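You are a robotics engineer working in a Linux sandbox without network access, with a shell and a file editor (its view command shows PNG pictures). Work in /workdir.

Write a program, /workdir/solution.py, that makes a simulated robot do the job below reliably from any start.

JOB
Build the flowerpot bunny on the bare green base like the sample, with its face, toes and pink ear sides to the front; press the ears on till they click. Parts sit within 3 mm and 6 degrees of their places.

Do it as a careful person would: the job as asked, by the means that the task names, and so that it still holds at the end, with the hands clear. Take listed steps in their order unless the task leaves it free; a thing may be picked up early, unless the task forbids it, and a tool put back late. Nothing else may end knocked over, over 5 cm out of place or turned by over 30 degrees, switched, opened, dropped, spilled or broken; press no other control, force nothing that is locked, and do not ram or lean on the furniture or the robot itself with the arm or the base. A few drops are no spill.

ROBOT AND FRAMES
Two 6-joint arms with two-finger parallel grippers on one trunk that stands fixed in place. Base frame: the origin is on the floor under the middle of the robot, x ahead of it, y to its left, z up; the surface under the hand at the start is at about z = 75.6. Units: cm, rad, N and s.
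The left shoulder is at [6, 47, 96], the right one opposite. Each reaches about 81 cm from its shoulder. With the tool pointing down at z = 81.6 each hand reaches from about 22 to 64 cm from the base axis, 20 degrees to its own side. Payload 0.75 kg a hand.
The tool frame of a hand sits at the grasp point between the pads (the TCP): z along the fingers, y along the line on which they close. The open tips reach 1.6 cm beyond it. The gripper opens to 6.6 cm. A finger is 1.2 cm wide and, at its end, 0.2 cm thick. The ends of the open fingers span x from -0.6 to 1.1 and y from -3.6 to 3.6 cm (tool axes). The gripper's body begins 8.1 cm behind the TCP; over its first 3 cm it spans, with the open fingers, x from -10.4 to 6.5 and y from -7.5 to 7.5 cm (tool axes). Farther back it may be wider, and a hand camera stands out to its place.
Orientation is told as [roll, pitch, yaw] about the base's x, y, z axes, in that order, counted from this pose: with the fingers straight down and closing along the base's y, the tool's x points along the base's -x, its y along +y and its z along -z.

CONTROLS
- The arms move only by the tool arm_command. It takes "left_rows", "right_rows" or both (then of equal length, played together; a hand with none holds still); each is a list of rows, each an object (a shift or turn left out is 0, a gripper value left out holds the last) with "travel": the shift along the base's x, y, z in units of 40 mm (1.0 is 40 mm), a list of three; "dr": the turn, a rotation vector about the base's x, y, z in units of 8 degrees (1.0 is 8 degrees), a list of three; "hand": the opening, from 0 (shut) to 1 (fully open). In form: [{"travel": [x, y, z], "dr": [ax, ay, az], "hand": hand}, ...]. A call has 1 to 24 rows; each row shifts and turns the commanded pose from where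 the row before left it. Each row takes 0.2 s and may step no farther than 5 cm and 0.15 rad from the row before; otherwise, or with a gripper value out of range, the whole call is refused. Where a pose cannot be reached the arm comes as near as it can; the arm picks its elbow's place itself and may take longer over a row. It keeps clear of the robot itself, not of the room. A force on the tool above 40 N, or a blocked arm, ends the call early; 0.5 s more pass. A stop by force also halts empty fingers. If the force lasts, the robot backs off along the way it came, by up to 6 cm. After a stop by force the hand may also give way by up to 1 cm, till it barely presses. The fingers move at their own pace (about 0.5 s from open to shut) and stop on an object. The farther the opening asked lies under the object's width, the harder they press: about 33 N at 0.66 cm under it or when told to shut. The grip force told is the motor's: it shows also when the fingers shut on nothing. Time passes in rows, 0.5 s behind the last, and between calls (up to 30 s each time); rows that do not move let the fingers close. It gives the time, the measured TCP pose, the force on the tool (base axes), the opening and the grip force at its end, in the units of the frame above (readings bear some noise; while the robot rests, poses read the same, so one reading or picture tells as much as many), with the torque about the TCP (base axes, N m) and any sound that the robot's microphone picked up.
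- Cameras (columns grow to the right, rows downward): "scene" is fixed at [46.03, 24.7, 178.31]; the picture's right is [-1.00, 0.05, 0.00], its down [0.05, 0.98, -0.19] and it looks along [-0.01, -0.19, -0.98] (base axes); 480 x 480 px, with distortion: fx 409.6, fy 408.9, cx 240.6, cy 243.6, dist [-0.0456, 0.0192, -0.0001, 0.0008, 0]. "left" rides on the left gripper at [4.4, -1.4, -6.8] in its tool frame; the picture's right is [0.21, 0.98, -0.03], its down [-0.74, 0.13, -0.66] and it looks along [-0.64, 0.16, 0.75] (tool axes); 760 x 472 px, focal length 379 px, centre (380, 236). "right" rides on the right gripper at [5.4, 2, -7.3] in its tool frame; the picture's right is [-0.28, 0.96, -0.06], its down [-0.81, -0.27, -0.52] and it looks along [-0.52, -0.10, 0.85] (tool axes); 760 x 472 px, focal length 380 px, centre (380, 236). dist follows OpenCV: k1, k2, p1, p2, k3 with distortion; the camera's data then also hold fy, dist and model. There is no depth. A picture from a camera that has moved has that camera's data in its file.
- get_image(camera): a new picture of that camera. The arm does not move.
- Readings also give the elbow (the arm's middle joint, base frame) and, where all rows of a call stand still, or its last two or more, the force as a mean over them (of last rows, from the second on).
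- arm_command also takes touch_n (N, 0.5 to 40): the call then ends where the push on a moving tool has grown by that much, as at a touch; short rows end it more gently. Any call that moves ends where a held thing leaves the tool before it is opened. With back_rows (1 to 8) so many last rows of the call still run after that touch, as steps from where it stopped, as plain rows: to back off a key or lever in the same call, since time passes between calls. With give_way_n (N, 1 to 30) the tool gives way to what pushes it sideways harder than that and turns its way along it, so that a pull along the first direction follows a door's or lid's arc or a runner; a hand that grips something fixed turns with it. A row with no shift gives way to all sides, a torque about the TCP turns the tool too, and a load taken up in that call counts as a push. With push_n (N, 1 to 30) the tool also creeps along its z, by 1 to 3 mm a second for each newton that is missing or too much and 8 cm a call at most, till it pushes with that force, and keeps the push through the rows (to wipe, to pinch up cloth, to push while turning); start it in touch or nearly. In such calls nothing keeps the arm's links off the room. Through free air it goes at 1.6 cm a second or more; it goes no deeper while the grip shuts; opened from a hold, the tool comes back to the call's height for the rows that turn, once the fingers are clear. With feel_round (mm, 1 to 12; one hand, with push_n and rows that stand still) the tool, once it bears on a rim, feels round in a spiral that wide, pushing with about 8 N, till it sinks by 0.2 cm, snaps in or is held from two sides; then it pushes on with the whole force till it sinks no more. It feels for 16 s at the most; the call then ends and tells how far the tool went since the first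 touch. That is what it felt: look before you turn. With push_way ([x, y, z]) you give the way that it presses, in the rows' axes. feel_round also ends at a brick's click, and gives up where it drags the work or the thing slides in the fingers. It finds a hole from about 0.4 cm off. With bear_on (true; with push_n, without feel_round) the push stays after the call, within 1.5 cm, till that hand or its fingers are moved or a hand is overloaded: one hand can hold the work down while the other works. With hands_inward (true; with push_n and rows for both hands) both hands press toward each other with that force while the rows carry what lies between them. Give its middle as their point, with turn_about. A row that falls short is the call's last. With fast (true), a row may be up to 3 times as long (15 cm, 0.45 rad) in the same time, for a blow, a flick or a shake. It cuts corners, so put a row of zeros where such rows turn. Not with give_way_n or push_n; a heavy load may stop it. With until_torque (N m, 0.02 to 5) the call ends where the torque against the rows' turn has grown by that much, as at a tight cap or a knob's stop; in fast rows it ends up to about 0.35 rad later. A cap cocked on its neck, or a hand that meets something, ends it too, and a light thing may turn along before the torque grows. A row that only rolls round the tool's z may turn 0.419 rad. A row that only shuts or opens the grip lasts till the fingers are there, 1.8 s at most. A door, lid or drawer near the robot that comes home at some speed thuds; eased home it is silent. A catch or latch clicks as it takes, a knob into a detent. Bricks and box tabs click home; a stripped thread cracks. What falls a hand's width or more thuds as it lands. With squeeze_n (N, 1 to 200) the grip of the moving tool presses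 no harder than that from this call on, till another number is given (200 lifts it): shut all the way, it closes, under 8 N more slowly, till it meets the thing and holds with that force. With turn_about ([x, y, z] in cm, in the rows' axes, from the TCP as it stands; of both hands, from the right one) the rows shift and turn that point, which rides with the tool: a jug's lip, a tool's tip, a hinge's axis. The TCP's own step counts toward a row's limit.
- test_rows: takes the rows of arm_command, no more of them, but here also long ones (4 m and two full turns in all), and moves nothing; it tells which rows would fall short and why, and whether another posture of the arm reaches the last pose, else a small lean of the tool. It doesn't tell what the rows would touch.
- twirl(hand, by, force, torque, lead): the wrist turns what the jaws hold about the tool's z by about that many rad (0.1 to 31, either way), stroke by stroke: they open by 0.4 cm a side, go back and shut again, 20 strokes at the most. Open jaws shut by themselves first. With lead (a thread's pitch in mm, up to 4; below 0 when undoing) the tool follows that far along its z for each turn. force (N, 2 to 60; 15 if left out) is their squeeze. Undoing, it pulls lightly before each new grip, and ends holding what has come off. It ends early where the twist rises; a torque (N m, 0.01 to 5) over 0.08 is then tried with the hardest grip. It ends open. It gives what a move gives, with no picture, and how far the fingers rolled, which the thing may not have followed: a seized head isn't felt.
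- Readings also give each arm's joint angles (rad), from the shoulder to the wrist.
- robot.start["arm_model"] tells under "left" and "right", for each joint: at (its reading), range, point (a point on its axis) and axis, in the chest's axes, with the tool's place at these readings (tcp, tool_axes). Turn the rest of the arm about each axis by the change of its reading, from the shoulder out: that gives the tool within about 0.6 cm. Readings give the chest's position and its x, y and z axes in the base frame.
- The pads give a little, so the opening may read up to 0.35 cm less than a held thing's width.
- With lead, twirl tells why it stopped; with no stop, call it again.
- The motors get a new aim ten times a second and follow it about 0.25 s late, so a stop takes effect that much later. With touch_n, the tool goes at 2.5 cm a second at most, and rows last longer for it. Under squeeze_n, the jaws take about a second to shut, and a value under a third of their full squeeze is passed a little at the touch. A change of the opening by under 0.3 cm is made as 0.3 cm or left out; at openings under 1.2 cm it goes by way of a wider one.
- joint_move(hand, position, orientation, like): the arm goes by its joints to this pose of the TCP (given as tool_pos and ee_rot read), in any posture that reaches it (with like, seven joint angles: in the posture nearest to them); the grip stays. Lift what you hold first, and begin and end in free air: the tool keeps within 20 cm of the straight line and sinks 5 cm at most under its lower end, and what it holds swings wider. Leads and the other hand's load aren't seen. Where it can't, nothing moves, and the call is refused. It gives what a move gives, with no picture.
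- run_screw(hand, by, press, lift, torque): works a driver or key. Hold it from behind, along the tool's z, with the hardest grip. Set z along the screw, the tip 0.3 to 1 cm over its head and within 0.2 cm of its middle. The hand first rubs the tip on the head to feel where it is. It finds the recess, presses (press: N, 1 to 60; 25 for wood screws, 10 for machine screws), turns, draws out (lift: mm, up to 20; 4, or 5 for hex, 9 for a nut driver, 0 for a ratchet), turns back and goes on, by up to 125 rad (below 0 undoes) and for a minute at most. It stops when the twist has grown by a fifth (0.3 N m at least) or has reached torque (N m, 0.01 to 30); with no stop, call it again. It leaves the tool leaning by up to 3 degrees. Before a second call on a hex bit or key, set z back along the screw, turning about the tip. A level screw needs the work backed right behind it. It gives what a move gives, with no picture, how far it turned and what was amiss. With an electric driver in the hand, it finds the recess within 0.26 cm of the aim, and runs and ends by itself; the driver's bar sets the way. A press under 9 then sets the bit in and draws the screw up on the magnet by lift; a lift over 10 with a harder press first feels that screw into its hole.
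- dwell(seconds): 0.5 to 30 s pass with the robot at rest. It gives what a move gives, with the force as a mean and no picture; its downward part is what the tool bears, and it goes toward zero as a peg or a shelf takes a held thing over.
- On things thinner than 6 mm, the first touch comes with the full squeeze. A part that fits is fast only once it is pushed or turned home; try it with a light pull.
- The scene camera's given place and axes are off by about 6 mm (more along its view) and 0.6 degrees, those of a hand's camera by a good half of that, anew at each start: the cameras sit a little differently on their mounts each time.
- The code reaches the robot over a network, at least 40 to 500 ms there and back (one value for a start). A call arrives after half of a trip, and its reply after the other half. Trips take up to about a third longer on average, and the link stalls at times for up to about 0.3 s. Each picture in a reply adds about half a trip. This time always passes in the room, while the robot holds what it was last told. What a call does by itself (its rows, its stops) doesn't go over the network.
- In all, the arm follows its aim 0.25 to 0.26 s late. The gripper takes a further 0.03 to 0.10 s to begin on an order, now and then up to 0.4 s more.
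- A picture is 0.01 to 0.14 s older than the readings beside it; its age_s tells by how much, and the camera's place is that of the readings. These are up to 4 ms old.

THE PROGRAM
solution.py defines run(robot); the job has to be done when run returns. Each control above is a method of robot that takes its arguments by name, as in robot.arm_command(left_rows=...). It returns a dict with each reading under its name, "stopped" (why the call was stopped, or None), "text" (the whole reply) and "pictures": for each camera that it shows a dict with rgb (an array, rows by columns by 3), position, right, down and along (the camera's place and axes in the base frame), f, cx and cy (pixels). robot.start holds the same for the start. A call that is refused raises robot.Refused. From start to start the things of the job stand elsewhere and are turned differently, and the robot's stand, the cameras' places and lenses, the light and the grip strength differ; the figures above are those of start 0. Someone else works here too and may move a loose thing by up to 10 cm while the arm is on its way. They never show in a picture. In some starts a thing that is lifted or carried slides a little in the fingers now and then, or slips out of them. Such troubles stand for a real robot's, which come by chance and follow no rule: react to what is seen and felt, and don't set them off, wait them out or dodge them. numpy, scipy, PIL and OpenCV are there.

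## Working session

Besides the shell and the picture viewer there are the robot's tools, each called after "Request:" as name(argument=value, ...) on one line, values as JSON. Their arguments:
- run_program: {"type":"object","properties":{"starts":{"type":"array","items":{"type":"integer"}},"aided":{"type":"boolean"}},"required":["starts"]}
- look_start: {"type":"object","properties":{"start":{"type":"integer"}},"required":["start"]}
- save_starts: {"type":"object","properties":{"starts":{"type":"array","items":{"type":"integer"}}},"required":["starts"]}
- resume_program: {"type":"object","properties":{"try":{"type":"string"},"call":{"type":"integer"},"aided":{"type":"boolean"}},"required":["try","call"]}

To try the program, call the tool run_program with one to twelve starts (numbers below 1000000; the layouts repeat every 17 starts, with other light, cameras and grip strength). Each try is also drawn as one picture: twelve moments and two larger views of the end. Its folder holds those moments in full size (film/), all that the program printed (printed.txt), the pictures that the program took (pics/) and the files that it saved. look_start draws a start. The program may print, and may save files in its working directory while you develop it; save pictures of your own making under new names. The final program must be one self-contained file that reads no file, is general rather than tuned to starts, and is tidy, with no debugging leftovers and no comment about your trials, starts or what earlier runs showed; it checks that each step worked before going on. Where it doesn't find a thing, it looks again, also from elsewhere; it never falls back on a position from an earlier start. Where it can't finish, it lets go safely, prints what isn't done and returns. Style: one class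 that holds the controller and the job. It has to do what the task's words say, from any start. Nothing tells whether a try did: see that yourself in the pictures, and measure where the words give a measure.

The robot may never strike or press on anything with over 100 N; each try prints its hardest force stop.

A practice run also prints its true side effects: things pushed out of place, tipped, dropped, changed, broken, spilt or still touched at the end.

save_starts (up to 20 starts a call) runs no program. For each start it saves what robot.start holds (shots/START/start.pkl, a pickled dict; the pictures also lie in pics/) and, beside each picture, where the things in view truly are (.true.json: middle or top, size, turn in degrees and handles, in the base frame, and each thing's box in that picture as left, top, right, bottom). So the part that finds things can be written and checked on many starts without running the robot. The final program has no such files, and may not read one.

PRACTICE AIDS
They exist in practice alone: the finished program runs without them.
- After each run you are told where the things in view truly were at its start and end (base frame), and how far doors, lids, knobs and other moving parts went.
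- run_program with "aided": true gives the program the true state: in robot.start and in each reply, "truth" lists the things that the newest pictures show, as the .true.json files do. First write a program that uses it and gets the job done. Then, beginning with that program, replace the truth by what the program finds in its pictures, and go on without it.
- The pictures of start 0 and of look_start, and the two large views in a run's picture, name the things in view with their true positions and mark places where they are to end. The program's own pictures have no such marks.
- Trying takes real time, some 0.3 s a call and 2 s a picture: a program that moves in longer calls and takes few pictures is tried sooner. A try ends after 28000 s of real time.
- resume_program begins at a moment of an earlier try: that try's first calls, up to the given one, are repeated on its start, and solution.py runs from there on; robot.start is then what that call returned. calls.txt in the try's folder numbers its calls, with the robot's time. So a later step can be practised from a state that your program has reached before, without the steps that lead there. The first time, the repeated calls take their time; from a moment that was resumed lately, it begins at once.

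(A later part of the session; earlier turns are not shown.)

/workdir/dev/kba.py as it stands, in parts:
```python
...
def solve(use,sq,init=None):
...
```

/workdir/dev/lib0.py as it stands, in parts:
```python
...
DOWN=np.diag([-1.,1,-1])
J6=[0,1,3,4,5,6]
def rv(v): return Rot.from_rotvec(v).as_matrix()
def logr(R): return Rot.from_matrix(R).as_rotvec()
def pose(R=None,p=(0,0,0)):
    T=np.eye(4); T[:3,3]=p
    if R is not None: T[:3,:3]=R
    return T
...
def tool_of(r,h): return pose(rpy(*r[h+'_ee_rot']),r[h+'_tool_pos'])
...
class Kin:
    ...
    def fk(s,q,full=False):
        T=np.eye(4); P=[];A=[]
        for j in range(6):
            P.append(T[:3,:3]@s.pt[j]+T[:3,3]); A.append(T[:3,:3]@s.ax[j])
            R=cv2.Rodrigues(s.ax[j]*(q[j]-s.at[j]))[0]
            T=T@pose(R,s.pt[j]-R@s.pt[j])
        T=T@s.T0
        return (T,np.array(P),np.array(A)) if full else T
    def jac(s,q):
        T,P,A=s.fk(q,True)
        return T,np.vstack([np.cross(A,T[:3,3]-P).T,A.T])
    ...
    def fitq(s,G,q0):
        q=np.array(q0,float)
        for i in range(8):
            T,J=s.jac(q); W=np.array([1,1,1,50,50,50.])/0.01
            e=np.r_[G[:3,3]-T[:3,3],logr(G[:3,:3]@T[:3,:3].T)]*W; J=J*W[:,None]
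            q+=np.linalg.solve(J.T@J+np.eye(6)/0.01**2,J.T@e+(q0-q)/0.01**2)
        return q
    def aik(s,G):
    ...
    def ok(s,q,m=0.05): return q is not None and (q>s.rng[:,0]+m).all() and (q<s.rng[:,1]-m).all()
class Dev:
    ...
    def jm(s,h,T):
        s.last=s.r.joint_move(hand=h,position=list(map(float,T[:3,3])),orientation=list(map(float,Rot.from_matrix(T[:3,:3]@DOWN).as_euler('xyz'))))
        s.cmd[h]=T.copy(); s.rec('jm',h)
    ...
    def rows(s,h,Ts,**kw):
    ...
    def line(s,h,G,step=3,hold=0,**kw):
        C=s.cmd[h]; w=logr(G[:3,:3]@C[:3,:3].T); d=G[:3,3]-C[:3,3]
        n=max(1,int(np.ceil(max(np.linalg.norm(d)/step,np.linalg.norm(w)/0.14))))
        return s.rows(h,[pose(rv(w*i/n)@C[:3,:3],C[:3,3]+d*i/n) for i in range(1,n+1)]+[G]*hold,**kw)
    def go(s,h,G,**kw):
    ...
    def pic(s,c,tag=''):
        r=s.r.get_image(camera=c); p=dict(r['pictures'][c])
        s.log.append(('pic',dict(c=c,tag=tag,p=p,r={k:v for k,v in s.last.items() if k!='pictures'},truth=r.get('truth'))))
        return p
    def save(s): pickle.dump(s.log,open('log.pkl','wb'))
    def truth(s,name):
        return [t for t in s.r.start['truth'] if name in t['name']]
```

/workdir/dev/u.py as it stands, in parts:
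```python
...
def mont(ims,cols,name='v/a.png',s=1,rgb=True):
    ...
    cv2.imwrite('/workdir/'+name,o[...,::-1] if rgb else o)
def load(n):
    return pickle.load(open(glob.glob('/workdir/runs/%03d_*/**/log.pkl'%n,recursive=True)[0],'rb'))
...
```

Request:
run_program(starts=[1,7], aided=true)

```text
start 1: the program ran to its end; ended at 244 s after 184 calls; force stops 0; side effects: none; picture: runs/008_start1/film.png
truly, at the start (base frame, cm): green plaster base middle [54.4, 1.7, 79.9], turned -99.0 degrees; wooden bunny paw middle [45.8, 11.7, 75.9], turned -82.0 degrees; wooden bunny paw middle [50.7, 20.5, 75.9], turned 127.0 degrees; flowered clay pot middle [63.2, 12.1, 77.7], turned -63.0 degrees; blue pleated ruff middle [59.2, 27.8, 75.6], turned -30.0 degrees; wooden bunny head middle [40.8, -1.6, 77.5], turned -141.0 degrees; wooden carrot ornament middle [58.9, -11.7, 75.8], turned 86.0 degrees; wooden bunny ear middle [50.0, -9.1, 79.6], turned 29.0 degrees; wooden bunny ear middle [48.7, -13.7, 79.6], turned -169.0 degrees; drying peg holder middle [49.6, -14.2, 76.3], turned -105.0 degrees; sample flowerpot bunny middle [52.7, -32.1, 84.8], turned -91.0 degrees
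truly, at the end (base frame, cm): green plaster base middle [54.4, 1.7, 79.9], turned -99.0 degrees; wooden bunny paw middle [45.8, 11.7, 75.9], turned -82.0 degrees; wooden bunny paw middle [50.7, 20.5, 75.9], turned 127.0 degrees; flowered clay pot middle [63.2, 12.1, 77.7], turned -63.0 degrees; blue pleated ruff middle [59.2, 27.8, 75.6], turned -30.0 degrees; wooden bunny head middle [40.8, -1.6, 77.5], turned -141.0 degrees; wooden carrot ornament middle [58.9, -11.7, 75.8], turned 86.0 degrees; wooden bunny ear middle [50.0, -9.1, 79.6], turned 29.0 degrees; wooden bunny ear middle [48.7, -13.7, 79.6], turned -169.0 degrees; drying peg holder middle [49.6, -14.2, 76.3], turned -105.0 degrees; wooden gift tag middle [69.6, -7.6, 75.3], turned -1.0 degrees; ink pad middle [68.2, -18.0, 76.0], turned -96.0 degrees; sample flowerpot bunny middle [52.7, -32.1, 84.8], turned -91.0 degrees; rubber stamp middle [63.9, -29.0, 77.5], turned -89.0 degrees; small paintbrush middle [77.0, -3.3, 75.5], turned -21.0 degrees; ink pad lid middle [75.8, -18.8, 75.4], turned to 180.0 degrees (shut 0.0, open 180.0)
truly, parts that move: ink pad lid turns from 0 (shut) to 180 (open) degrees: 180 at the start, 180 to 180 on the way, 180 at the end
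[47.3 -2.1 98. ]

start 7: the program ran to its end; ended at 196 s after 184 calls; force stops 0; side effects: none; picture: runs/008_start7/film.png
truly, at the start (base frame, cm): green plaster base middle [53.9, -12.9, 79.9], turned -103.0 degrees; wooden bunny paw middle [40.4, -25.0, 75.9], turned -171.0 degrees; wooden bunny paw middle [43.3, 8.9, 75.9], turned 149.0 degrees; flowered clay pot middle [44.6, -0.1, 77.7], turned -125.0 degrees; blue pleated ruff middle [49.6, 11.3, 75.6], turned 96.0 degrees; wooden bunny head middle [60.7, -4.9, 77.6], turned -70.0 degrees; wooden carrot ornament middle [43.4, -17.9, 75.9], turned 166.0 degrees; wooden bunny ear middle [45.8, -27.7, 79.6], turned -177.0 degrees; wooden bunny ear middle [47.1, -31.0, 79.6], turned -45.0 degrees; drying peg holder middle [45.9, -30.5, 76.3], turned -92.0 degrees; sample flowerpot bunny middle [48.2, -47.6, 84.9], turned -99.0 degrees; ink pad middle [60.2, -32.9, 76.1], turned -120.0 degrees
truly, at the end (base frame, cm): green plaster base middle [53.9, -12.9, 79.9], turned -103.0 degrees; wooden bunny paw middle [40.4, -25.0, 75.9], turned -171.0 degrees; wooden bunny paw middle [43.3, 8.9, 75.9], turned 149.0 degrees; flowered clay pot middle [44.6, -0.1, 77.7], turned -125.0 degrees; blue pleated ruff middle [49.6, 11.3, 75.6], turned 96.0 degrees; wooden bunny head middle [60.7, -4.9, 77.6], turned -70.0 degrees; wooden carrot ornament middle [43.4, -17.9, 75.9], turned 166.0 degrees; wooden bunny ear middle [45.8, -27.7, 79.6], turned -177.0 degrees; wooden bunny ear middle [47.1, -31.0, 79.6], turned -45.0 degrees; drying peg holder middle [45.9, -30.5, 76.3], turned -92.0 degrees; wooden gift tag middle [67.1, -23.9, 75.4], turned -2.0 degrees; soap pump middle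 [73.2, -10.2, 76.7], turned 85.0 degrees; sample flowerpot bunny middle [48.2, -47.6, 84.9], turned -99.0 degrees; ink pad middle [60.2, -32.9, 76.1], turned -120.0 degrees; soap pump plunger middle [82.4, -11.1, 76.7], slid to -0.0 (shut 0.0, open 1.2); small paintbrush middle [77.2, -20.7, 75.6], turned -21.0 degrees
truly, parts that move: soap pump plunger slides from 0 (shut) to 12 (open) mm: -0 at the start, -0 to -0 on the way, -0 at the end
[47.3 -2.1 98. ]
```

```bash
cd /workdir; cat >> dev/u.py <<'EOF'
def plot(series,size=(420,300),title=''):
    W,H=size; im=np.full((H,W,3),255,np.uint8); cols=[(220,0,0),(0,150,0),(0,0,220),(200,120,0),(150,0,200),(0,160,160)]
    a=np.vstack([np.c_[x,y] for x,y in series]); lo=a.min(0); hi=a.max(0)+1e-9
    for k,(x,y) in enumerate(series):
        p=((np.c_[x,y]-lo)/(hi-lo)*[W-20,-(H-36)]+[10,H-10]).astype(np.int32)
        cv2.polylines(im,[p],False,cols[k%6],1,cv2.LINE_AA)
        for q in p: cv2.circle(im,tuple(map(int,q)),1,cols[k%6],-1)
    cv2.putText(im,'%s x %.3g..%.3g y %.3g..%.3g'%(title,lo[0],hi[0],lo[1],hi[1]),(5,15),0,.45,(0,0,0),1,cv2.LINE_AA)
    return im
EOF
cat > /tmp/a.py <<'EOF'
import sys; sys.path.insert(0,'/workdir/dev')
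from u import *; from lib0 import *
np.set_printoptions(precision=2,suppress=True,linewidth=200)
O=[load(9),load(10)]
g=lambda o,t,i:np.array([x[i] for x in o if x[0]==t])*1e3
mont([plot([(g(o,'st',1)[:,j]-o[0][1][j]*1e3,g(o,'st',2)[:,j]-o[0][1][j]*1e3) for o in O],title='j%d'%(j+1)) for j in range(6)],3)
for o in O:
    for t in('di1','di2'):
        e=g(o,t,1)-g(o,t,2); print(t,e.mean(0),e.std(0))
EOF
python3 /tmp/a.py
```

```text
Traceback (most recent call last):
  File "/tmp/a.py", line 4, in <module>
    O=[load(9),load(10)]
       ~~~~^^^
  File "/workdir/dev/u.py", line 12, in load
    return pickle.load(open(glob.glob('/workdir/runs/%03d_*/**/log.pkl'%n,recursive=True)[0],'rb'))
                            ~~~~~~~~~~~~~~~~~~~~~~~~~~~~~~~~~~~~~~~~~~~~~~~~~~~~~~~~~~~~~^^^
IndexError: list index out of range
```

View /workdir/v/a.png

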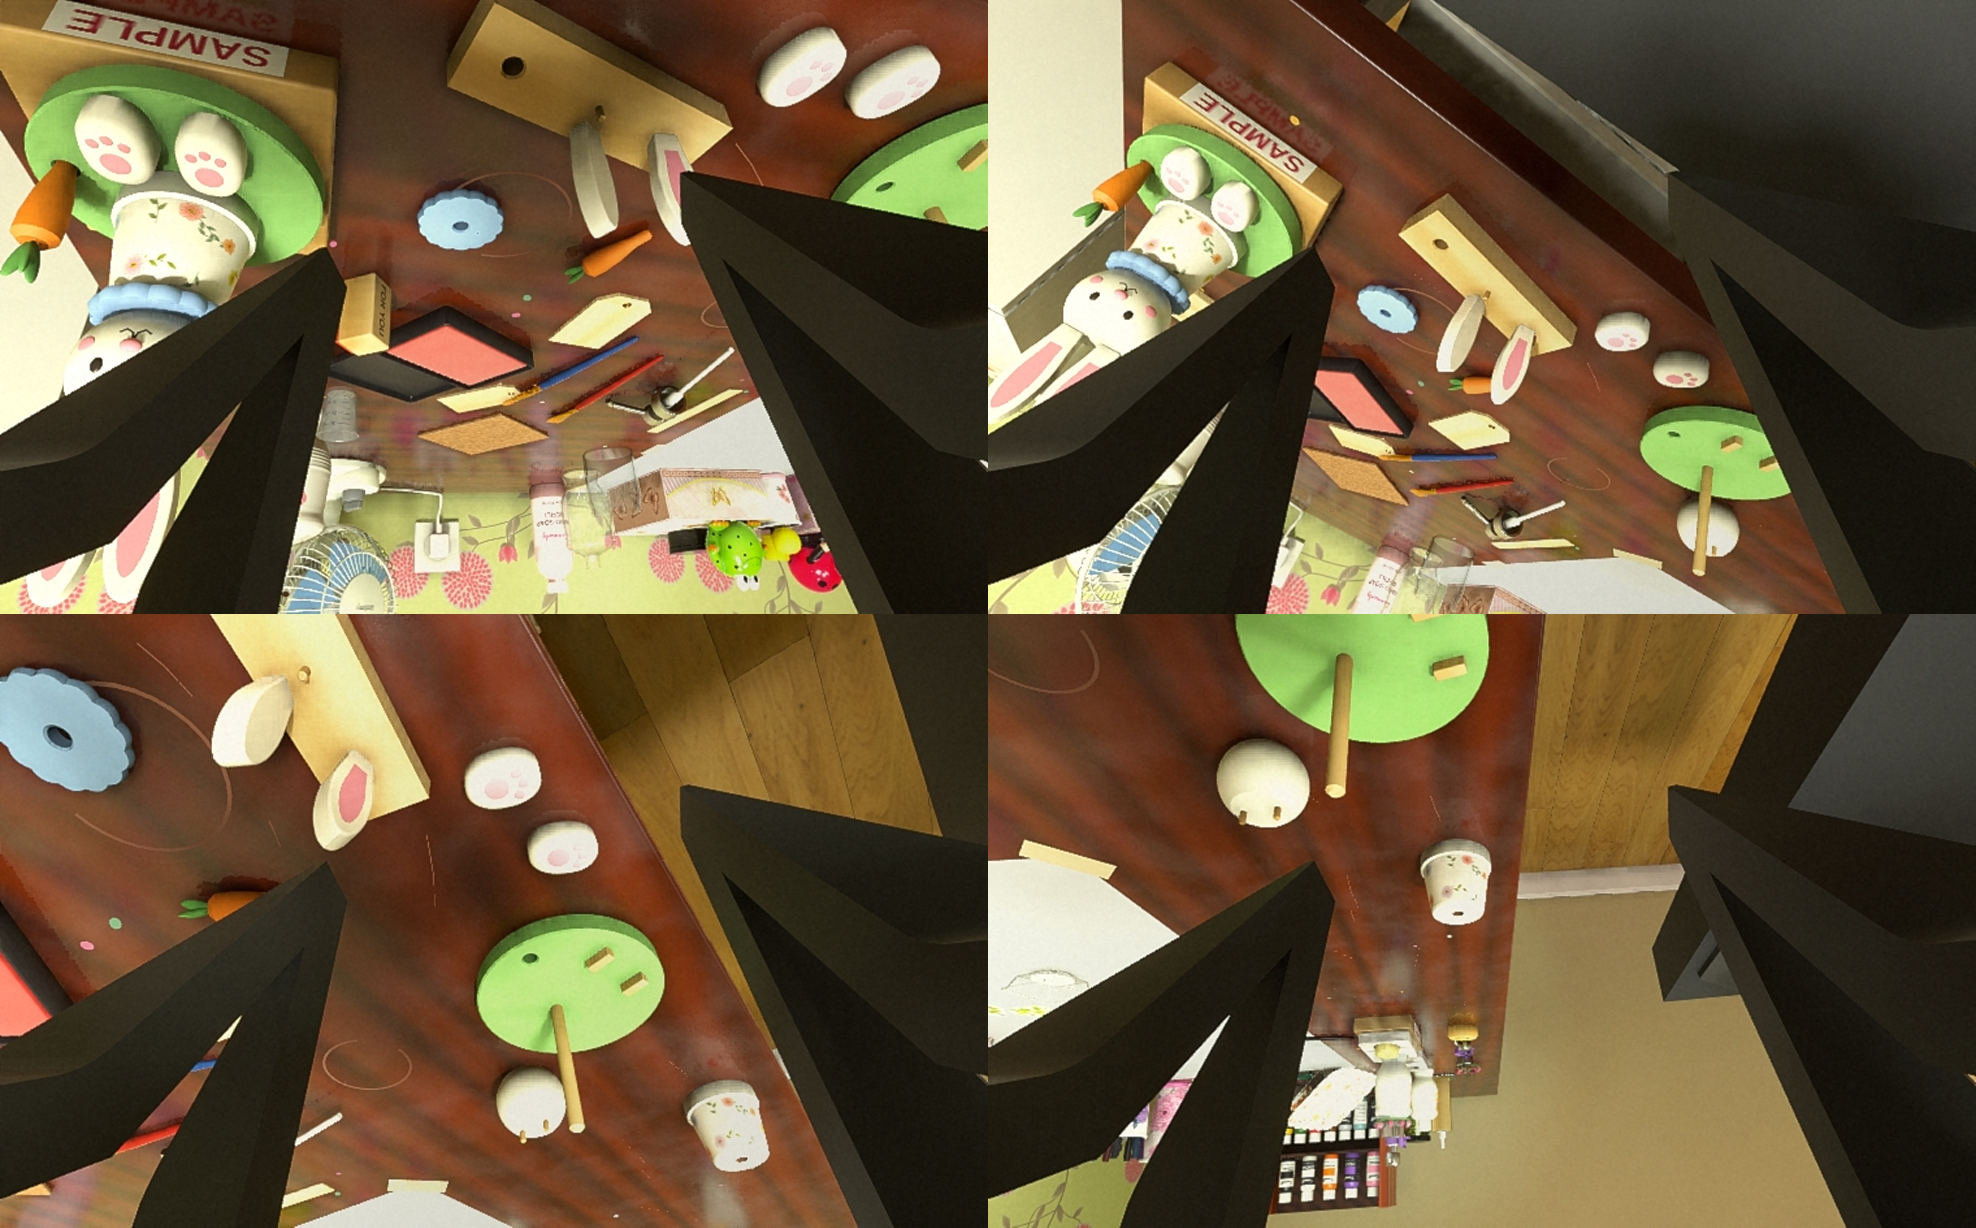

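```bash
cd /workdir && sed -i "s/def load(n):/def load(n,s='*'):/; s#'/workdir/runs/%03d_\*/\*\*/log.pkl'%n#'/workdir/runs/%03d_start%s/log.pkl'%(n,s)#" dev/u.py && sed -i 's/O=\[load(9),load(10)\]/O=[load(8,1),load(8,7)]/' /tmp/a.py && rm v/a.png && python3 /tmp/a.py
```

```text
di1 [  0.53 -23.01  -9.62   1.42  -5.27  -2.07] [3.21 2.82 2.58 1.98 4.73 1.89]
di2 [  0.77 -26.93  -5.56  -1.2  -12.29  -0.11] [1.14 1.76 2.89 3.11 3.04 1.92]
di1 [  0.35 -24.42  -7.54   1.45  -7.19  -3.1 ] [3.1  3.17 3.71 2.52 4.87 2.21]
di2 [  0.92 -27.55  -3.23  -0.39 -11.21  -2.95] [1.17 4.1  5.31 4.4  3.17 4.31]
```

View /workdir/v/a.png

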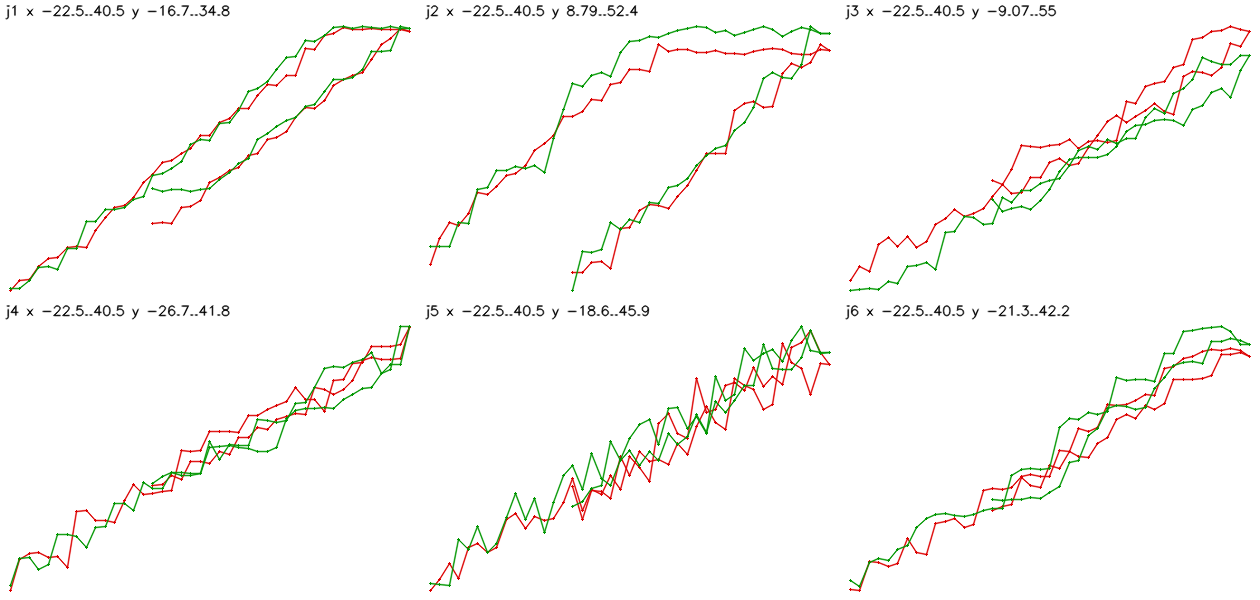

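```bash
cd /workdir && cat > /tmp/a.py <<'EOF'
import sys; sys.path.insert(0,'/workdir/dev')
from u import *; from lib0 import *
np.set_printoptions(precision=1,suppress=True,linewidth=200)
o=load(8,1); st=pickle.load(open('shots/1/start.pkl','rb')); k=Kin(st,'left')
for t,c,q,r in o[4:28]:
    T=tool_of(r,'left'); C=k.fk(c)
    print((q-c)*1e3,(np.array(r['left_joint angles'])[J6]-q)*1e3,(T[:3,3]-C[:3,3])*10,(T[:3,3]-k.fk(q)[:3,3])*10,r['left_contact_force'])
EOF
python3 /tmp/a.py
```

```text
[-6.4  6.3 12.2  0.5 -2.2 -2. ] [-0.1  1.2 -1.7 -3.   0.7  1.5] [ 2.3  3.6 -8.4] [ 0.5 -0.3  0.3] [1.1, -1.3, 3.6]
[-6.8 11.5 10.7 -0.9  6.5 -4. ] [ 0.8 -0.5 -0.7 -1.1 -0.5  2. ] [  1.2   4.9 -11.9] [ 0.1 -0.1  0.4] [-5.3, 6.6, -0.6]
[-4.8 10.1 12.8 -2.9  0.3 -0.4] [-0.7 -0.6 -2.3 -0.6 -2.8 -3.1] [  2.1   4.1 -10.8] [1.2 0.  0.9] [-1.3, 0.7, 1.4]
[-5.3 11.4 12.3 -1.3  4.8 -2.6] [-0.7  0.6 -1.3 -1.7 -0.8  2.6] [  0.9   4.1 -12.2] [ 0.5 -0.4  0.5] [-5.4, 5.5, 1.3]
[-5.5 10.9  9.2 -3.6  0.7  0. ] [ 0.  -0.4  0.3 -0.9 -1.2 -1.5] [  2.2   4.  -10.5] [0.5 0.  0.3] [4.2, -3.0, 3.1]
[-6.4  9.3  8.2 -0.7 -0.2 -2.7] [ 1.4 -0.3 -0.2 -2.3  0.2  1.7] [ 2.2  3.6 -9.1] [ 0.1 -0.2  0.1] [-1.1, -0.1, 2.1]
[-5.5  7.3 10.4 -2.2 -3.  -4.5] [ 1.   0.2 -1.9 -2.3 -0.5  2. ] [ 1.9  3.1 -8.5] [-0.  -0.5  0.2] [2.2, -1.2, 2.6]
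[-6.6  7.8 11.8 -1.   0.7 -2.5] [ 0.6 -0.8 -1.8 -1.  -0.7  1.5] [ 1.9  3.9 -8.3] [ 0.4 -0.6  1.4] [-0.3, 0.7, 1.5]
[-5.3  8.  13.9 -3.  -3.4 -2.5] [ 0.8 -0.5 -0.4 -0.5 -0.1  2. ] [  1.6   4.  -10. ] [ 0.1 -0.2  0.4] [2.1, -2.3, 3.1]
[-6.6  9.1 13.9 -2.1  1.7  0.3] [ 0.6  0.9 -1.9 -0.9 -2.7 -2.3] [  1.8   4.6 -11. ] [ 0.6 -0.5  0.5] [-4.2, 5.2, -0.8]
[-6.8 10.4 10.5 -2.6  5.3 -0.1] [-0.7 -0.9  0.  -0.9 -0.8 -0.4] [  1.3   5.1 -11.3] [ 0.  -0.1  0. ] [-5.1, 4.3, 0.7]
[-5.5  8.9 10.6 -3.3 -0.1 -2.5] [ 0.5 -0.9 -1.6 -1.7  1.1  0.5] [  1.3   4.1 -10. ] [-0.3 -0.1 -0. ] [-0.8, 1.5, 1.4]
[-5.2  7.3 10.5 -5.3 -3.4 -0.9] [-0.3  1.2 -3.  -1.2  0.9  1.4] [ 2.5  3.5 -8.7] [ 0.4 -0.4  0. ] [0.3, 1.2, 2.1]
[-6.8 13.  10.7  0.5  7.5 -3.5] [-0.2  1.  -2.7 -1.5  0.5  2.5] [  1.    4.9 -12.8] [ 0.5 -0.3  0.2] [-6.5, 7.3, 0.6]
[-6.8 12.7  7.2 -1.7  4.3 -3.5] [ 0.3 -0.2 -0.7 -0.8  1.2  1. ] [  2.1   4.5 -11. ] [ 0.3 -0.   0.3] [0.1, 1.0, 1.2]
[-5.4 11.4  5.  -4.4  1.9  0.8] [ 1.4 -0.4  0.  -0.6  0.1  0.2] [ 2.   3.5 -9.4] [ 0.  -0.2  0.1] [-0.6, 1.8, 1.3]
[-5.6  8.9 12.6 -4.7 -4.5 -0.7] [ 0.1  0.6 -4.1 -1.8  0.   2.2] [ 2.9  4.  -9.3] [ 0.9 -0.3  1.1] [3.0, -1.5, 2.0]
[-6.4  7.7 12.4 -3.8 -4.7 -2.1] [ 0.4  0.3 -1.4 -1.2  0.7  2.1] [ 2.8  4.4 -9.2] [ 0.4 -0.1  0.2] [2.3, -2.1, 1.7]
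[-7.4 11.5 10.8 -0.1  8.5 -3.4] [-0.1 -0.  -0.3 -1.4 -2.  -0.1] [  0.9   5.3 -11.7] [ 0.2 -0.4  0.4] [-5.2, 5.5, -0.1]
[-6.2 11.7  8.4 -0.8  2.5 -4.3] [-0.8  0.3  0.6 -2.2 -1.5 -0.7] [  1.6   4.4 -10.9] [ 0.2  0.1 -0.1] [1.4, -0.8, 1.5]
[-4.8  9.5  8.8 -2.9 -0.5 -0.6] [ 0.3  1.  -1.3 -1.6 -0.   1.1] [ 1.6  3.5 -9.4] [ 0.3 -0.2  0.1] [-0.2, 1.3, 1.8]
[-5.3  8.8 13.2 -4.4 -8.4 -2.1] [ 0.3  0.2 -0.2 -1.6 -0.6  1.1] [ 2.2  3.8 -9.8] [-0.  -0.1  0.4] [3.2, -2.2, 1.9]
[-4.8 10.3 11.  -5.7 -2.2 -3.3] [ 0.3 -0.8  0.5 -1.8  3.7  0.8] [  1.1   4.8 -11.1] [-0.4  0.6 -0.3] [-1.9, 3.3, 1.0]
[-6.9  7.9 13.2  0.9 -4.1 -5.6] [ 0.9  0.1 -1.2 -0.9 -0.9  1.6] [ 2.   4.  -9.7] [ 0.1 -0.4 -0. ] [2.0, -1.6, 2.3]
```

```bash
cd /workdir && cat > dev/e1.py <<'EOF'
def run(robot):
    np.set_printoptions(precision=1,suppress=True,linewidth=200)
    d=Dev(robot); h='left'; k=d.kin[h]
    d.go('right',pose(DOWN,[30,-30,110]))
    q0=np.array([0.8,0.65,1.0,0.3,0.9,0.4]); d.jm(h,k.fk(q0))
    out=[]
    def meas(tag):
        T=tool_of(d.last,h); C=d.cmd[h]
        out.append((tag,np.r_[(T[:3,3]-C[:3,3])*10,logr(T[:3,:3]@C[:3,:3].T)*1e3],d.last,C.copy()))
    for i in range(8): d.last=robot.dwell(seconds=0.5); meas('dwell')
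    for i in range(8): d.rows(h,[d.cmd[h]]); meas('zero')
    for i in range(24): d.rows(h,[pose(None,[0,0,-.1])@d.cmd[h]]); meas('z')
    for i in range(8): d.last=robot.dwell(seconds=0.5); meas('dwell')
    for i in range(24):
        T=d.cmd[h].copy(); T[:3,:3]=rv([.001,.001,0])@T[:3,:3]; d.rows(h,[T]); meas('r')
    for i in range(8): d.last=robot.dwell(seconds=0.5); meas('dwell')
    for i in range(20):
        T=d.cmd[h].copy(); T[:3,:3]=rv([.003,.003,0])@T[:3,:3]; T[2,3]-=.2; d.line(h,T,step=.04,hold=3); meas('slow')
    pickle.dump(out,open('log.pkl','wb'))
EOF
cat dev/lib0.py dev/e1.py > solution.py
```

```text
(no output)
```

Request:
run_program(starts=[3], aided=true)

```text
start 3: the program ran to its end; ended at 125 s after 104 calls; force stops 0; side effects: none; picture: runs/009_start3/film.png
truly, at the start (base frame, cm): green plaster base middle [46.1, -5.3, 81.4], turned -79.0 degrees; wooden bunny paw middle [41.8, -16.6, 77.3], turned 36.0 degrees; wooden bunny paw middle [58.1, 21.1, 77.3], turned -42.0 degrees; flowered clay pot middle [42.7, 13.3, 79.2], turned -62.0 degrees; blue pleated ruff middle [45.9, 23.8, 77.1], turned -148.0 degrees; wooden bunny head middle [52.7, 4.6, 79.0], turned -47.0 degrees; wooden carrot ornament middle [49.8, -17.1, 77.3], turned -88.0 degrees; wooden bunny ear middle [35.0, -8.6, 81.1], turned 45.0 degrees; wooden bunny ear middle [35.0, -16.9, 81.1], turned -64.0 degrees; drying peg holder middle [35.1, -14.4, 77.8], turned -97.0 degrees; sample flowerpot bunny middle [45.8, -36.5, 86.4], turned -94.0 degrees
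truly, at the end (base frame, cm): green plaster base middle [46.1, -5.3, 81.4], turned -79.0 degrees; wooden bunny paw middle [41.8, -16.6, 77.3], turned 36.0 degrees; wooden bunny paw middle [58.1, 21.1, 77.3], turned -42.0 degrees; flowered clay pot middle [42.7, 13.3, 79.2], turned -62.0 degrees; blue pleated ruff middle [45.9, 23.8, 77.1], turned -148.0 degrees; wooden bunny head middle [52.7, 4.6, 79.0], turned -47.0 degrees; wooden carrot ornament middle [49.8, -17.1, 77.3], turned -88.0 degrees; wooden bunny ear middle [35.0, -8.6, 81.1], turned 45.0 degrees; wooden bunny ear middle [35.0, -16.9, 81.1], turned -64.0 degrees; wooden gift tag middle [60.8, -11.8, 76.8], turned -2.0 degrees; drying peg holder middle [35.1, -14.4, 77.8], turned -97.0 degrees; soap pump middle [66.9, 2.0, 78.1], turned 85.0 degrees; small paintbrush middle [69.2, -9.2, 77.0], turned -3.0 degrees; ink pad middle [60.4, -21.9, 77.4], turned -85.0 degrees; soap pump plunger middle [76.1, 1.1, 78.1], slid to -0.0 (shut 0.0, open 1.2); ink pad lid middle [67.6, -21.2, 76.9], turned to 180.0 degrees (shut 0.0, open 180.0)
truly, parts that move: soap pump plunger slides from 0 (shut) to 12 (open) mm: -0 at the start, -0 to -0 on the way, -0 at the end; ink pad lid turns from 0 (shut) to 180 (open) degrees: 180 at the start, 180 to 180 on the way, 180 at the end
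```

```bash
cd /workdir && cat > /tmp/a.py <<'EOF'
import sys; sys.path.insert(0,'/workdir/dev')
from u import *; from lib0 import *
o=load(9); E=np.array([x[1] for x in o]); n=np.arange(len(E)); F=np.array([x[2]['left_contact_force'] for x in o])
mont([plot([(n,E[:,j]) for j in range(3)],(1100,250),'pos'),plot([(n,E[:,j]) for j in range(3,6)],(1100,250),'rot'),plot([(n,F[:,j]) for j in range(3)],(1100,250),'F')],1)
EOF
rm v/a.png; python3 /tmp/a.py
```

```text
(no output)
```

View /workdir/v/a.png

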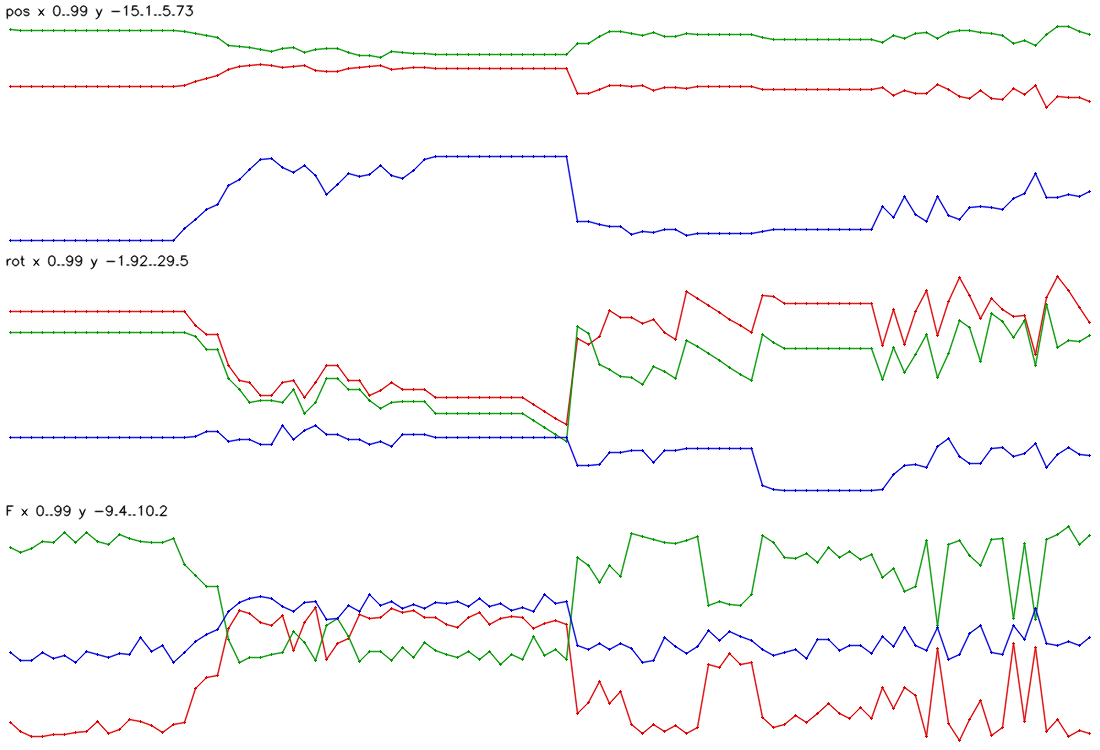

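```bash
cd /workdir && cat > dev/e1.py <<'EOF'
def run(robot):
    d=Dev(robot); h='left'; k=d.kin[h]
    d.go('right',pose(DOWN,[30,-30,110]))
    q0=np.array([0.8,0.65,1.0,0.3,0.9,0.4])
    out=[]
    def meas(tag,c):
        q=k.fitq(tool_of(d.last,h),d.q(h)); out.append((tag,c,d.q(h),d.last))
    def jm(c):
        T=k.fk(c)
        d.last=robot.joint_move(hand=h,position=list(map(float,T[:3,3])),orientation=list(map(float,Rot.from_matrix(T[:3,:3]@DOWN).as_euler('xyz'))),like=list(map(float,np.insert(c,2,0)))); d.cmd[h]=T
    for tag in('jm','p2','w6','all'):
        jm(q0-0.03); jm(q0); u=0
        for s,n in((1,22),(-1,12)):
            D=np.array([5,15,9,2,1,2])*1e-3
            for i in range(n):
                u+=s*0.0015; c=q0+u+(s-1)*D
                if tag=='jm': jm(c)
                if tag=='p2': d.rows(h,[k.fk(c-s*np.array([0,.015,0,0,0,0])),k.fk(c)])
                if tag=='w6': d.rows(h,[k.fk(c-s*np.array([0,0,0,0,0,.04])),k.fk(c)])
                if tag=='all': d.rows(h,[k.fk(c-s*np.array([0.004,.004,0,0,0,0])),k.fk(c)]*2)
                meas(tag,c)
    pickle.dump(out,open('log.pkl','wb'))
EOF
cat dev/lib0.py dev/e1.py > solution.py
```

```text
(no output)
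```

Request:
run_program(starts=[3], aided=true)

```text
start 3: the program ran to its end; ended at 156 s after 147 calls; force stops 0; side effects: none; picture: runs/010_start3/film.png
truly, at the start (base frame, cm): green plaster base middle [46.1, -5.3, 81.4], turned -79.0 degrees; wooden bunny paw middle [41.8, -16.6, 77.3], turned 36.0 degrees; wooden bunny paw middle [58.1, 21.1, 77.3], turned -42.0 degrees; flowered clay pot middle [42.7, 13.3, 79.2], turned -62.0 degrees; blue pleated ruff middle [45.9, 23.8, 77.1], turned -148.0 degrees; wooden bunny head middle [52.7, 4.6, 79.0], turned -47.0 degrees; wooden carrot ornament middle [49.8, -17.1, 77.3], turned -88.0 degrees; wooden bunny ear middle [35.0, -8.6, 81.1], turned 45.0 degrees; wooden bunny ear middle [35.0, -16.9, 81.1], turned -64.0 degrees; drying peg holder middle [35.1, -14.4, 77.8], turned -97.0 degrees; sample flowerpot bunny middle [45.8, -36.5, 86.4], turned -94.0 degrees
truly, at the end (base frame, cm): green plaster base middle [46.1, -5.3, 81.4], turned -79.0 degrees; wooden bunny paw middle [41.8, -16.6, 77.3], turned 36.0 degrees; wooden bunny paw middle [58.1, 21.1, 77.3], turned -42.0 degrees; flowered clay pot middle [42.7, 13.3, 79.2], turned -62.0 degrees; blue pleated ruff middle [45.9, 23.8, 77.1], turned -148.0 degrees; wooden bunny head middle [52.7, 4.6, 79.0], turned -47.0 degrees; wooden carrot ornament middle [49.8, -17.1, 77.3], turned -88.0 degrees; wooden bunny ear middle [35.0, -8.6, 81.1], turned 45.0 degrees; wooden bunny ear middle [35.0, -16.9, 81.1], turned -64.0 degrees; drying peg holder middle [35.1, -14.4, 77.8], turned -97.0 degrees; wooden gift tag middle [60.8, -11.8, 76.8], turned -2.0 degrees; ink pad middle [60.4, -21.9, 77.4], turned -85.0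 degrees; soap pump middle [66.9, 2.0, 78.1], turned 85.0 degrees; small paintbrush middle [69.2, -9.2, 77.0], turned -3.0 degrees; sample flowerpot bunny middle [45.8, -36.5, 86.4], turned -94.0 degrees; ink pad lid middle [67.6, -21.2, 76.9], turned to 180.0 degrees (shut 0.0, open 180.0)
truly, parts that move: soap pump plunger slides from 0 (shut) to 12 (open) mm: -0 at the start, -0 to -0 on the way, -0 at the end; ink pad lid turns from 0 (shut) to 180 (open) degrees: 180 at the start, 180 to 180 on the way, 180 at the end
```

```bash
cd /workdir && cat > /tmp/a.py <<'EOF'
import sys; sys.path.insert(0,'/workdir/dev')
from u import *; from lib0 import *
o=load(10); ims=[];st=pickle.load(open('shots/3/start.pkl','rb')); k=Kin(st,'left')
for t in('jm','p2','w6','all'):
    E=np.array([x[2]-x[1] for x in o if x[0]==t])*1e3; n=np.arange(len(E))
    X=np.array([np.array(x[3]['left_tool_pos'])-k.fk(x[1])[:3,3] for x in o if x[0]==t])*10
    ims+=[plot([(n,E[:,j]) for j in range(6)],(550,230),t),plot([(n,X[:,j]) for j in range(3)],(550,230),t)]
mont(ims,2)
EOF
rm v/a.png; python3 /tmp/a.py
```

```text
(no output)
```

View /workdir/v/a.png

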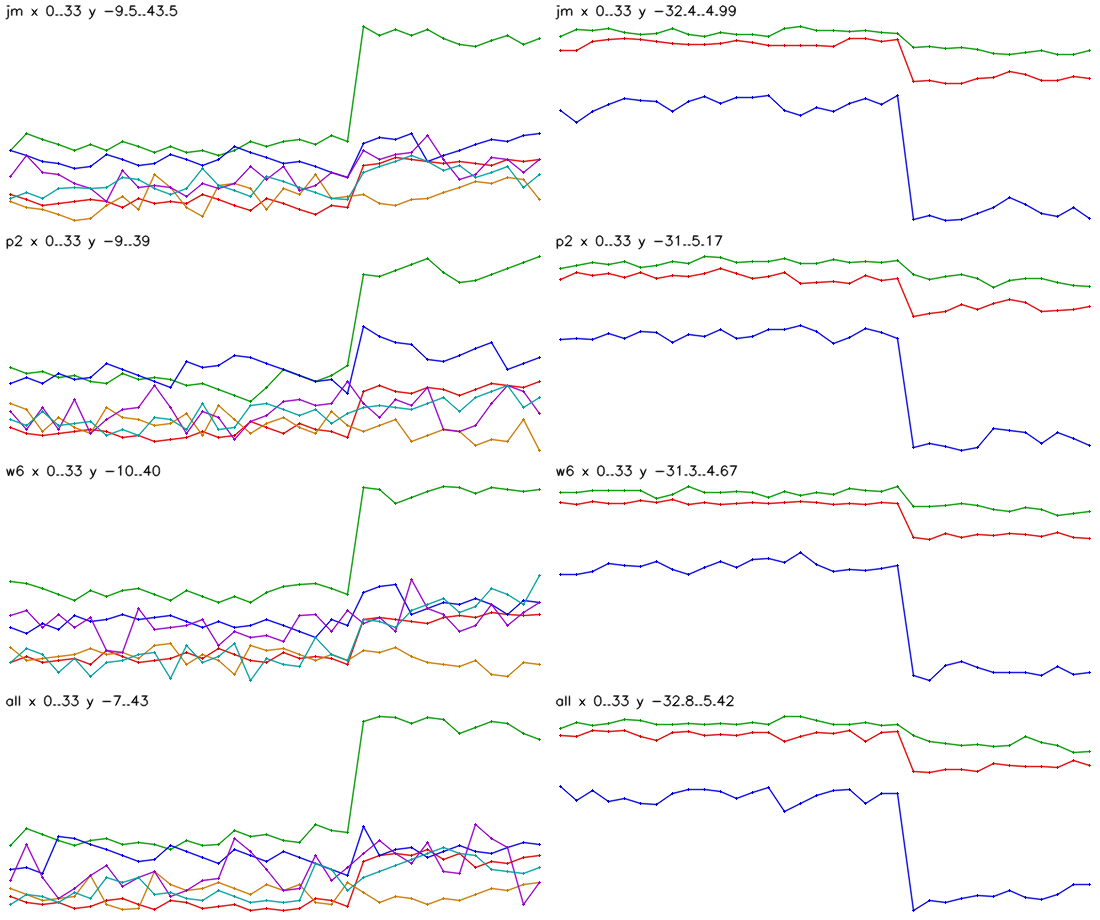

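```bash
cd /workdir && cat > /tmp/a.py <<'EOF'
import sys; sys.path.insert(0,'/workdir/dev')
from u import *; from lib0 import *
np.set_printoptions(precision=2,suppress=True,linewidth=200)
st=pickle.load(open('shots/3/start.pkl','rb')); k=Kin(st,'left')
def tau(r):
    q=k.fitq(tool_of(r,'left'),np.array(r['left_joint angles'])[J6]); q=np.array(r['left_joint angles'])[J6]; T,J=k.jac(q)
    return q,J.T@np.r_[np.array(r['left_contact_force'])/100,r['left_torque']]
o=load(9); print('rest noise',np.array([tau(x[2])[1] for x in o[:16]]).std(0))
o=load(10)
for t in('jm','p2','w6','all'):
    E=np.array([x[2]-x[1] for x in o if x[0]==t]); Tq=np.array([tau(x[3])[1] for x in o if x[0]==t])
    K=[np.polyfit(E[:,j],Tq[:,j],1) for j in range(6)]
    R=np.array([Tq[:,j]-np.polyval(K[j],E[:,j]) for j in range(6)]).T
    print(t,'kp',np.array(K)[:,0],'res',R.std(0),'tau up',Tq[:22].mean(0),Tq[:22].std(0),'down',Tq[22:].mean(0))
    if t in('jm','w6'):
        for j in(1,2,4): print('  ',Tq[:22,j],(E[:22,j]*1e3).round())
EOF
python3 /tmp/a.py
```

```text
rest noise [0.34 0.36 0.26 0.09 0.11 0.02]
jm kp [ 33.04  87.6  184.24  11.11  75.9    6.99] res [0.46 0.66 1.11 0.11 0.69 0.05] tau up [-0.15 -0.73 -0.08 -0.05  0.21 -0.03] [0.51 0.77 1.29 0.1  0.8  0.06] down [ 0.25  1.83  0.71  0.   -0.08  0.03]
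   [ 0.42  0.69 -1.14 -0.88 -1.41 -1.49 -0.97  0.55 -1.53 -2.18 -0.48 -1.31 -0.53 -1.44 -0.17  0.4  -0.06 -0.3  -1.66 -0.81 -0.91 -0.89] [10. 14. 13. 11. 10. 11. 10. 12. 11.  9. 11.  9. 10.  8. 10. 12. 11. 12. 12. 11. 13. 12.]
   [ 1.41  2.5  -0.4   0.16 -1.22 -1.54 -0.81  1.55 -1.58 -1.76  0.5  -1.4  -0.03 -1.57  1.35  1.76  1.22  0.99 -1.83  0.04 -0.61 -0.48] [ 9.  8.  6.  6.  4.  5.  8.  7.  5.  6.  8.  7.  5.  7. 10.  9.  7.  6.  6.  5.  3.  2.]
   [ 1.03  1.85  0.14  0.39 -0.45 -0.71 -0.34  1.04 -0.74 -0.65  0.53 -0.66  0.15 -0.73  1.2   1.42  0.99  0.94 -0.89  0.27 -0.16 -0.05] [ 3.  8.  4.  3.  1. -1. -4.  4. -0.  0. -0. -3.  1. -1.  1.  5.  2.  5. -1.  0.  4.  2.]
p2 kp [ 19.4   84.2   21.92   9.89 115.94   2.25] res [0.35 0.67 1.17 0.14 0.6  0.05] tau up [-0.17 -0.87 -0.25 -0.02  0.13 -0.01] [0.33 0.62 1.   0.13 0.61 0.06] down [ 0.03  1.35  0.08 -0.02 -0.45  0.  ]
w6 kp [ 20.65  95.75  69.35   0.94 100.     9.02] res [0.3  0.5  1.04 0.09 0.51 0.04] tau up [-0.25 -0.84 -0.29 -0.06  0.06 -0.07] [0.31 0.48 0.88 0.08 0.57 0.03] down [ 0.06  1.62  0.57 -0.   -0.15  0.08]
   [ 0.11 -1.07 -0.3  -0.99 -0.4  -0.86 -1.83 -1.18 -0.44 -0.83 -0.43 -1.24 -0.82 -1.41 -0.84 -1.67 -1.37 -1.04 -0.4  -0.15 -0.71 -0.64] [16. 15. 14. 12. 11. 13. 12. 13. 14. 12. 11. 13. 12. 10. 12. 10. 12. 14. 14. 15. 13. 12.]
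   [ 1.32 -1.03  0.12 -0.41  0.51  0.42 -1.56 -1.45  1.1  -0.13  0.24 -0.92 -0.99 -1.3  -0.63 -1.09 -1.36 -0.89  0.82  0.52 -0.54  0.77] [3. 2. 4. 3. 6. 5. 6. 7. 5. 6. 6. 5. 3. 5. 4. 4. 5. 4. 2. 1. 5. 4.]
   [ 1.05 -0.42  0.17 -0.01  0.55  0.65 -0.6  -0.72  1.14  0.16  0.32 -0.26 -0.51 -0.5  -0.24 -0.34 -0.59 -0.38  0.82  0.43 -0.22  0.88] [ 7.  8.  4.  7.  4.  6. -2. -3.  9.  3.  4.  4.  6. -1.  3.  1.  2.  0.  7.  7.  3.  8.]
all kp [20.72 89.09 73.54 -7.42 92.4  10.14] res [0.38 0.65 1.27 0.11 0.63 0.05] tau up [-0.1  -0.86 -0.31 -0.03  0.11 -0.05] [0.35 0.73 1.1  0.1  0.66 0.05] down [ 0.16  1.69  0.53 -0.   -0.22  0.05]
```

```bash
cd /workdir && cat > dev/lib1.py <<'EOF'
OFF={'left':np.array([0.0155,0.0028,0.0022,-0.0221,-0.0223,0.0062]),'right':np.array([-0.0102,-0.0009,0.0062,0.0089,0.0088,-0.0558])}
MNT={'left':pose(rv([-.0004,.0002,0]),[.004,-.373,.476]),'right':pose(rv([-.0074,.0047,.0026]),[.228,.3325,.348])}
DB=np.array([4.5,13,6,1.5,2,3])*1e-3
class Fine(Dev):
    def __init__(s,r):
        super().__init__(r); s.bias={h:np.array([0,-.02,-.008,0,-.003,0]) for h in s.kin}; s.sg={h:np.zeros(6) for h in s.kin}
    def qm(s,h):
        k=s.kin[h]; q=s.q(h); G=tool_of(s.last,h); T,J=k.jac(q); W=np.array([100,100,100,2000,2000,2000.])
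        e=np.r_[G[:3,3]-T[:3,3],logr(G[:3,:3]@T[:3,:3].T)]*W; J=J*W[:,None]
        return q+np.linalg.solve(J.T@J+np.eye(6)*1700**2,J.T@e)
    def true(s,h): return s.kin[h].fk(s.qm(h)+OFF[h])
    def to(s,h,G,it=1,tol=.06,lin=False,**kw):
        k=s.kin[h]; qd=k.aik(G)
        if not k.ok(qd): print('unreachable',h,G[:3,3],qd); return
        qd=k.fitq(G,qd)-OFF[h]
        for i in range(it):
            q=s.qm(h); T=s.true(h)
            if i and np.linalg.norm(T[:3,3]-G[:3,3])<tol: break
            n=max(1,int(np.ceil(max(np.abs(qd-q).sum()/.11,np.linalg.norm(T[:3,3]-G[:3,3])/2))))
            w=logr(G[:3,:3]@T[:3,:3].T); Ts=[]; qp=q
            for j in range(1,n+1):
                qq=k.aik(pose(rv(w*j/n)@T[:3,:3],T[:3,3]+(G-T)[:3,3]*j/n))-OFF[h] if lin and j<n else q+(qd-q)*j/n
                s.sg[h]=np.where(np.abs(qq-qp)>7e-4,np.sign(qq-qp),s.sg[h]); qp=qq
                Ts.append(k.fk(qq+s.bias[h]+DB*s.sg[h]))
            s.rows(h,Ts+Ts[-1:]*(n>1),**kw)
            if any('reach' in a for a in s.last):
                print([ (a,b) for a,b in s.last.items() if 'reach' in a]); s.jm(h,k.fk(s.qm(h)+s.bias[h])); return
            s.bias[h]+=np.clip(.7*(qd-s.qm(h)),-.01,.01)
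        return (s.true(h)[:3,3]-G[:3,3]).round(2),i
    def grip(s,h,g,**kw): return s.rows(h,[s.cmd[h]]*2,grip=g,**kw)
EOF
cat > dev/e1.py <<'EOF'
def run(robot):
    np.set_printoptions(precision=2,suppress=True,linewidth=200)
    d=Fine(robot); z0=76.7
    def ori(az,tilt,roll=0): return rv([0,0,np.radians(az)])@rv([0,-np.radians(tilt),0])@rv([0,0,np.radians(roll)])@DOWN
    d.to('left',pose(ori(-40,0),[36,30,100]))
    print(d.to('right',pose(ori(75,50),[36,0,112]),2))
    C=d.true('right')@d.mount['right']@MNT['right']
    show=(C@[0,-2.,12.5,1])[:3]; print('show',show)
    jobs=[('clay pot',0,-40,0,3.4,1),('head',0,-90,0,2.0,1),('paw',0,-36,0,1.8,.55),('ear',0,-88,0,5.5,.4),('carrot',0,-41,20,1.8,.5),('ruff',0,-56,35,1.8,1)]
    for name,i,az,tilt,z,op in jobs:
        d.pic('scene'); tr=[t for t in d.log[-1][1]['truth'] if name in t['name']] or d.truth(name)
        t=max(tr,key=lambda t:t['centre'][1]); h='left'
        G=pose(ori(az,tilt),[*t['centre'][:2],z0+z]); up=lambda a:pose(None,[0,0,a])@G
        d.to(h,up(14),grip=op); d.to(h,up(5),2,lin=True); d.pic(h,name+' above')
        d.to(h,up(1),1,lin=True)
        print(name,d.to(h,G,6,lin=True)); d.pic(h,name+' at')
        r=d.grip(h,0,squeeze_n=12); print('w',r['left_grip_width'],r['left_finger_force'],(d.true(h)-G)[:3,3]); d.pic(h,name+' shut')
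        d.to(h,up(14),lin=True); d.pic(h,name+' lifted')
        for a,tl,ro,back in((-100,85,0,z),(-100,85,90,z),(-90,45,0,z),(-80,0,0,z*.5),(-10,0,0,z*.5)):
            R=ori(a,tl,ro); S=pose(R,show-R[:,2]*back+(np.array([.7,3,0]) if tl<10 else 0))
            d.to(h,pose(None,[2,8,0])@S); d.to(h,S,2); d.pic('right',name+' show')
            d.to(h,pose(None,[2,8,0])@S)
        d.pic(h,name+' after')
        d.to(h,up(14)); d.to(h,up(1.2),4,lin=True); d.to(h,up(.1),2,lin=True); d.grip(h,op); d.to(h,up(14),lin=True)
        d.to('left',pose(ori(-40,0),[30,45,100]))
        d.save()
    for ro in(0,90,-90):
        d.to('left',pose(ori(-15+ro,0),show+[4,20,-8]),grip=1); d.pic('right','gripper')
    d.grip('left',0); d.pic('right','gripper')
    d.save()
EOF
cat dev/lib0.py dev/lib1.py dev/e1.py > solution.py
```

```text
(no output)
```

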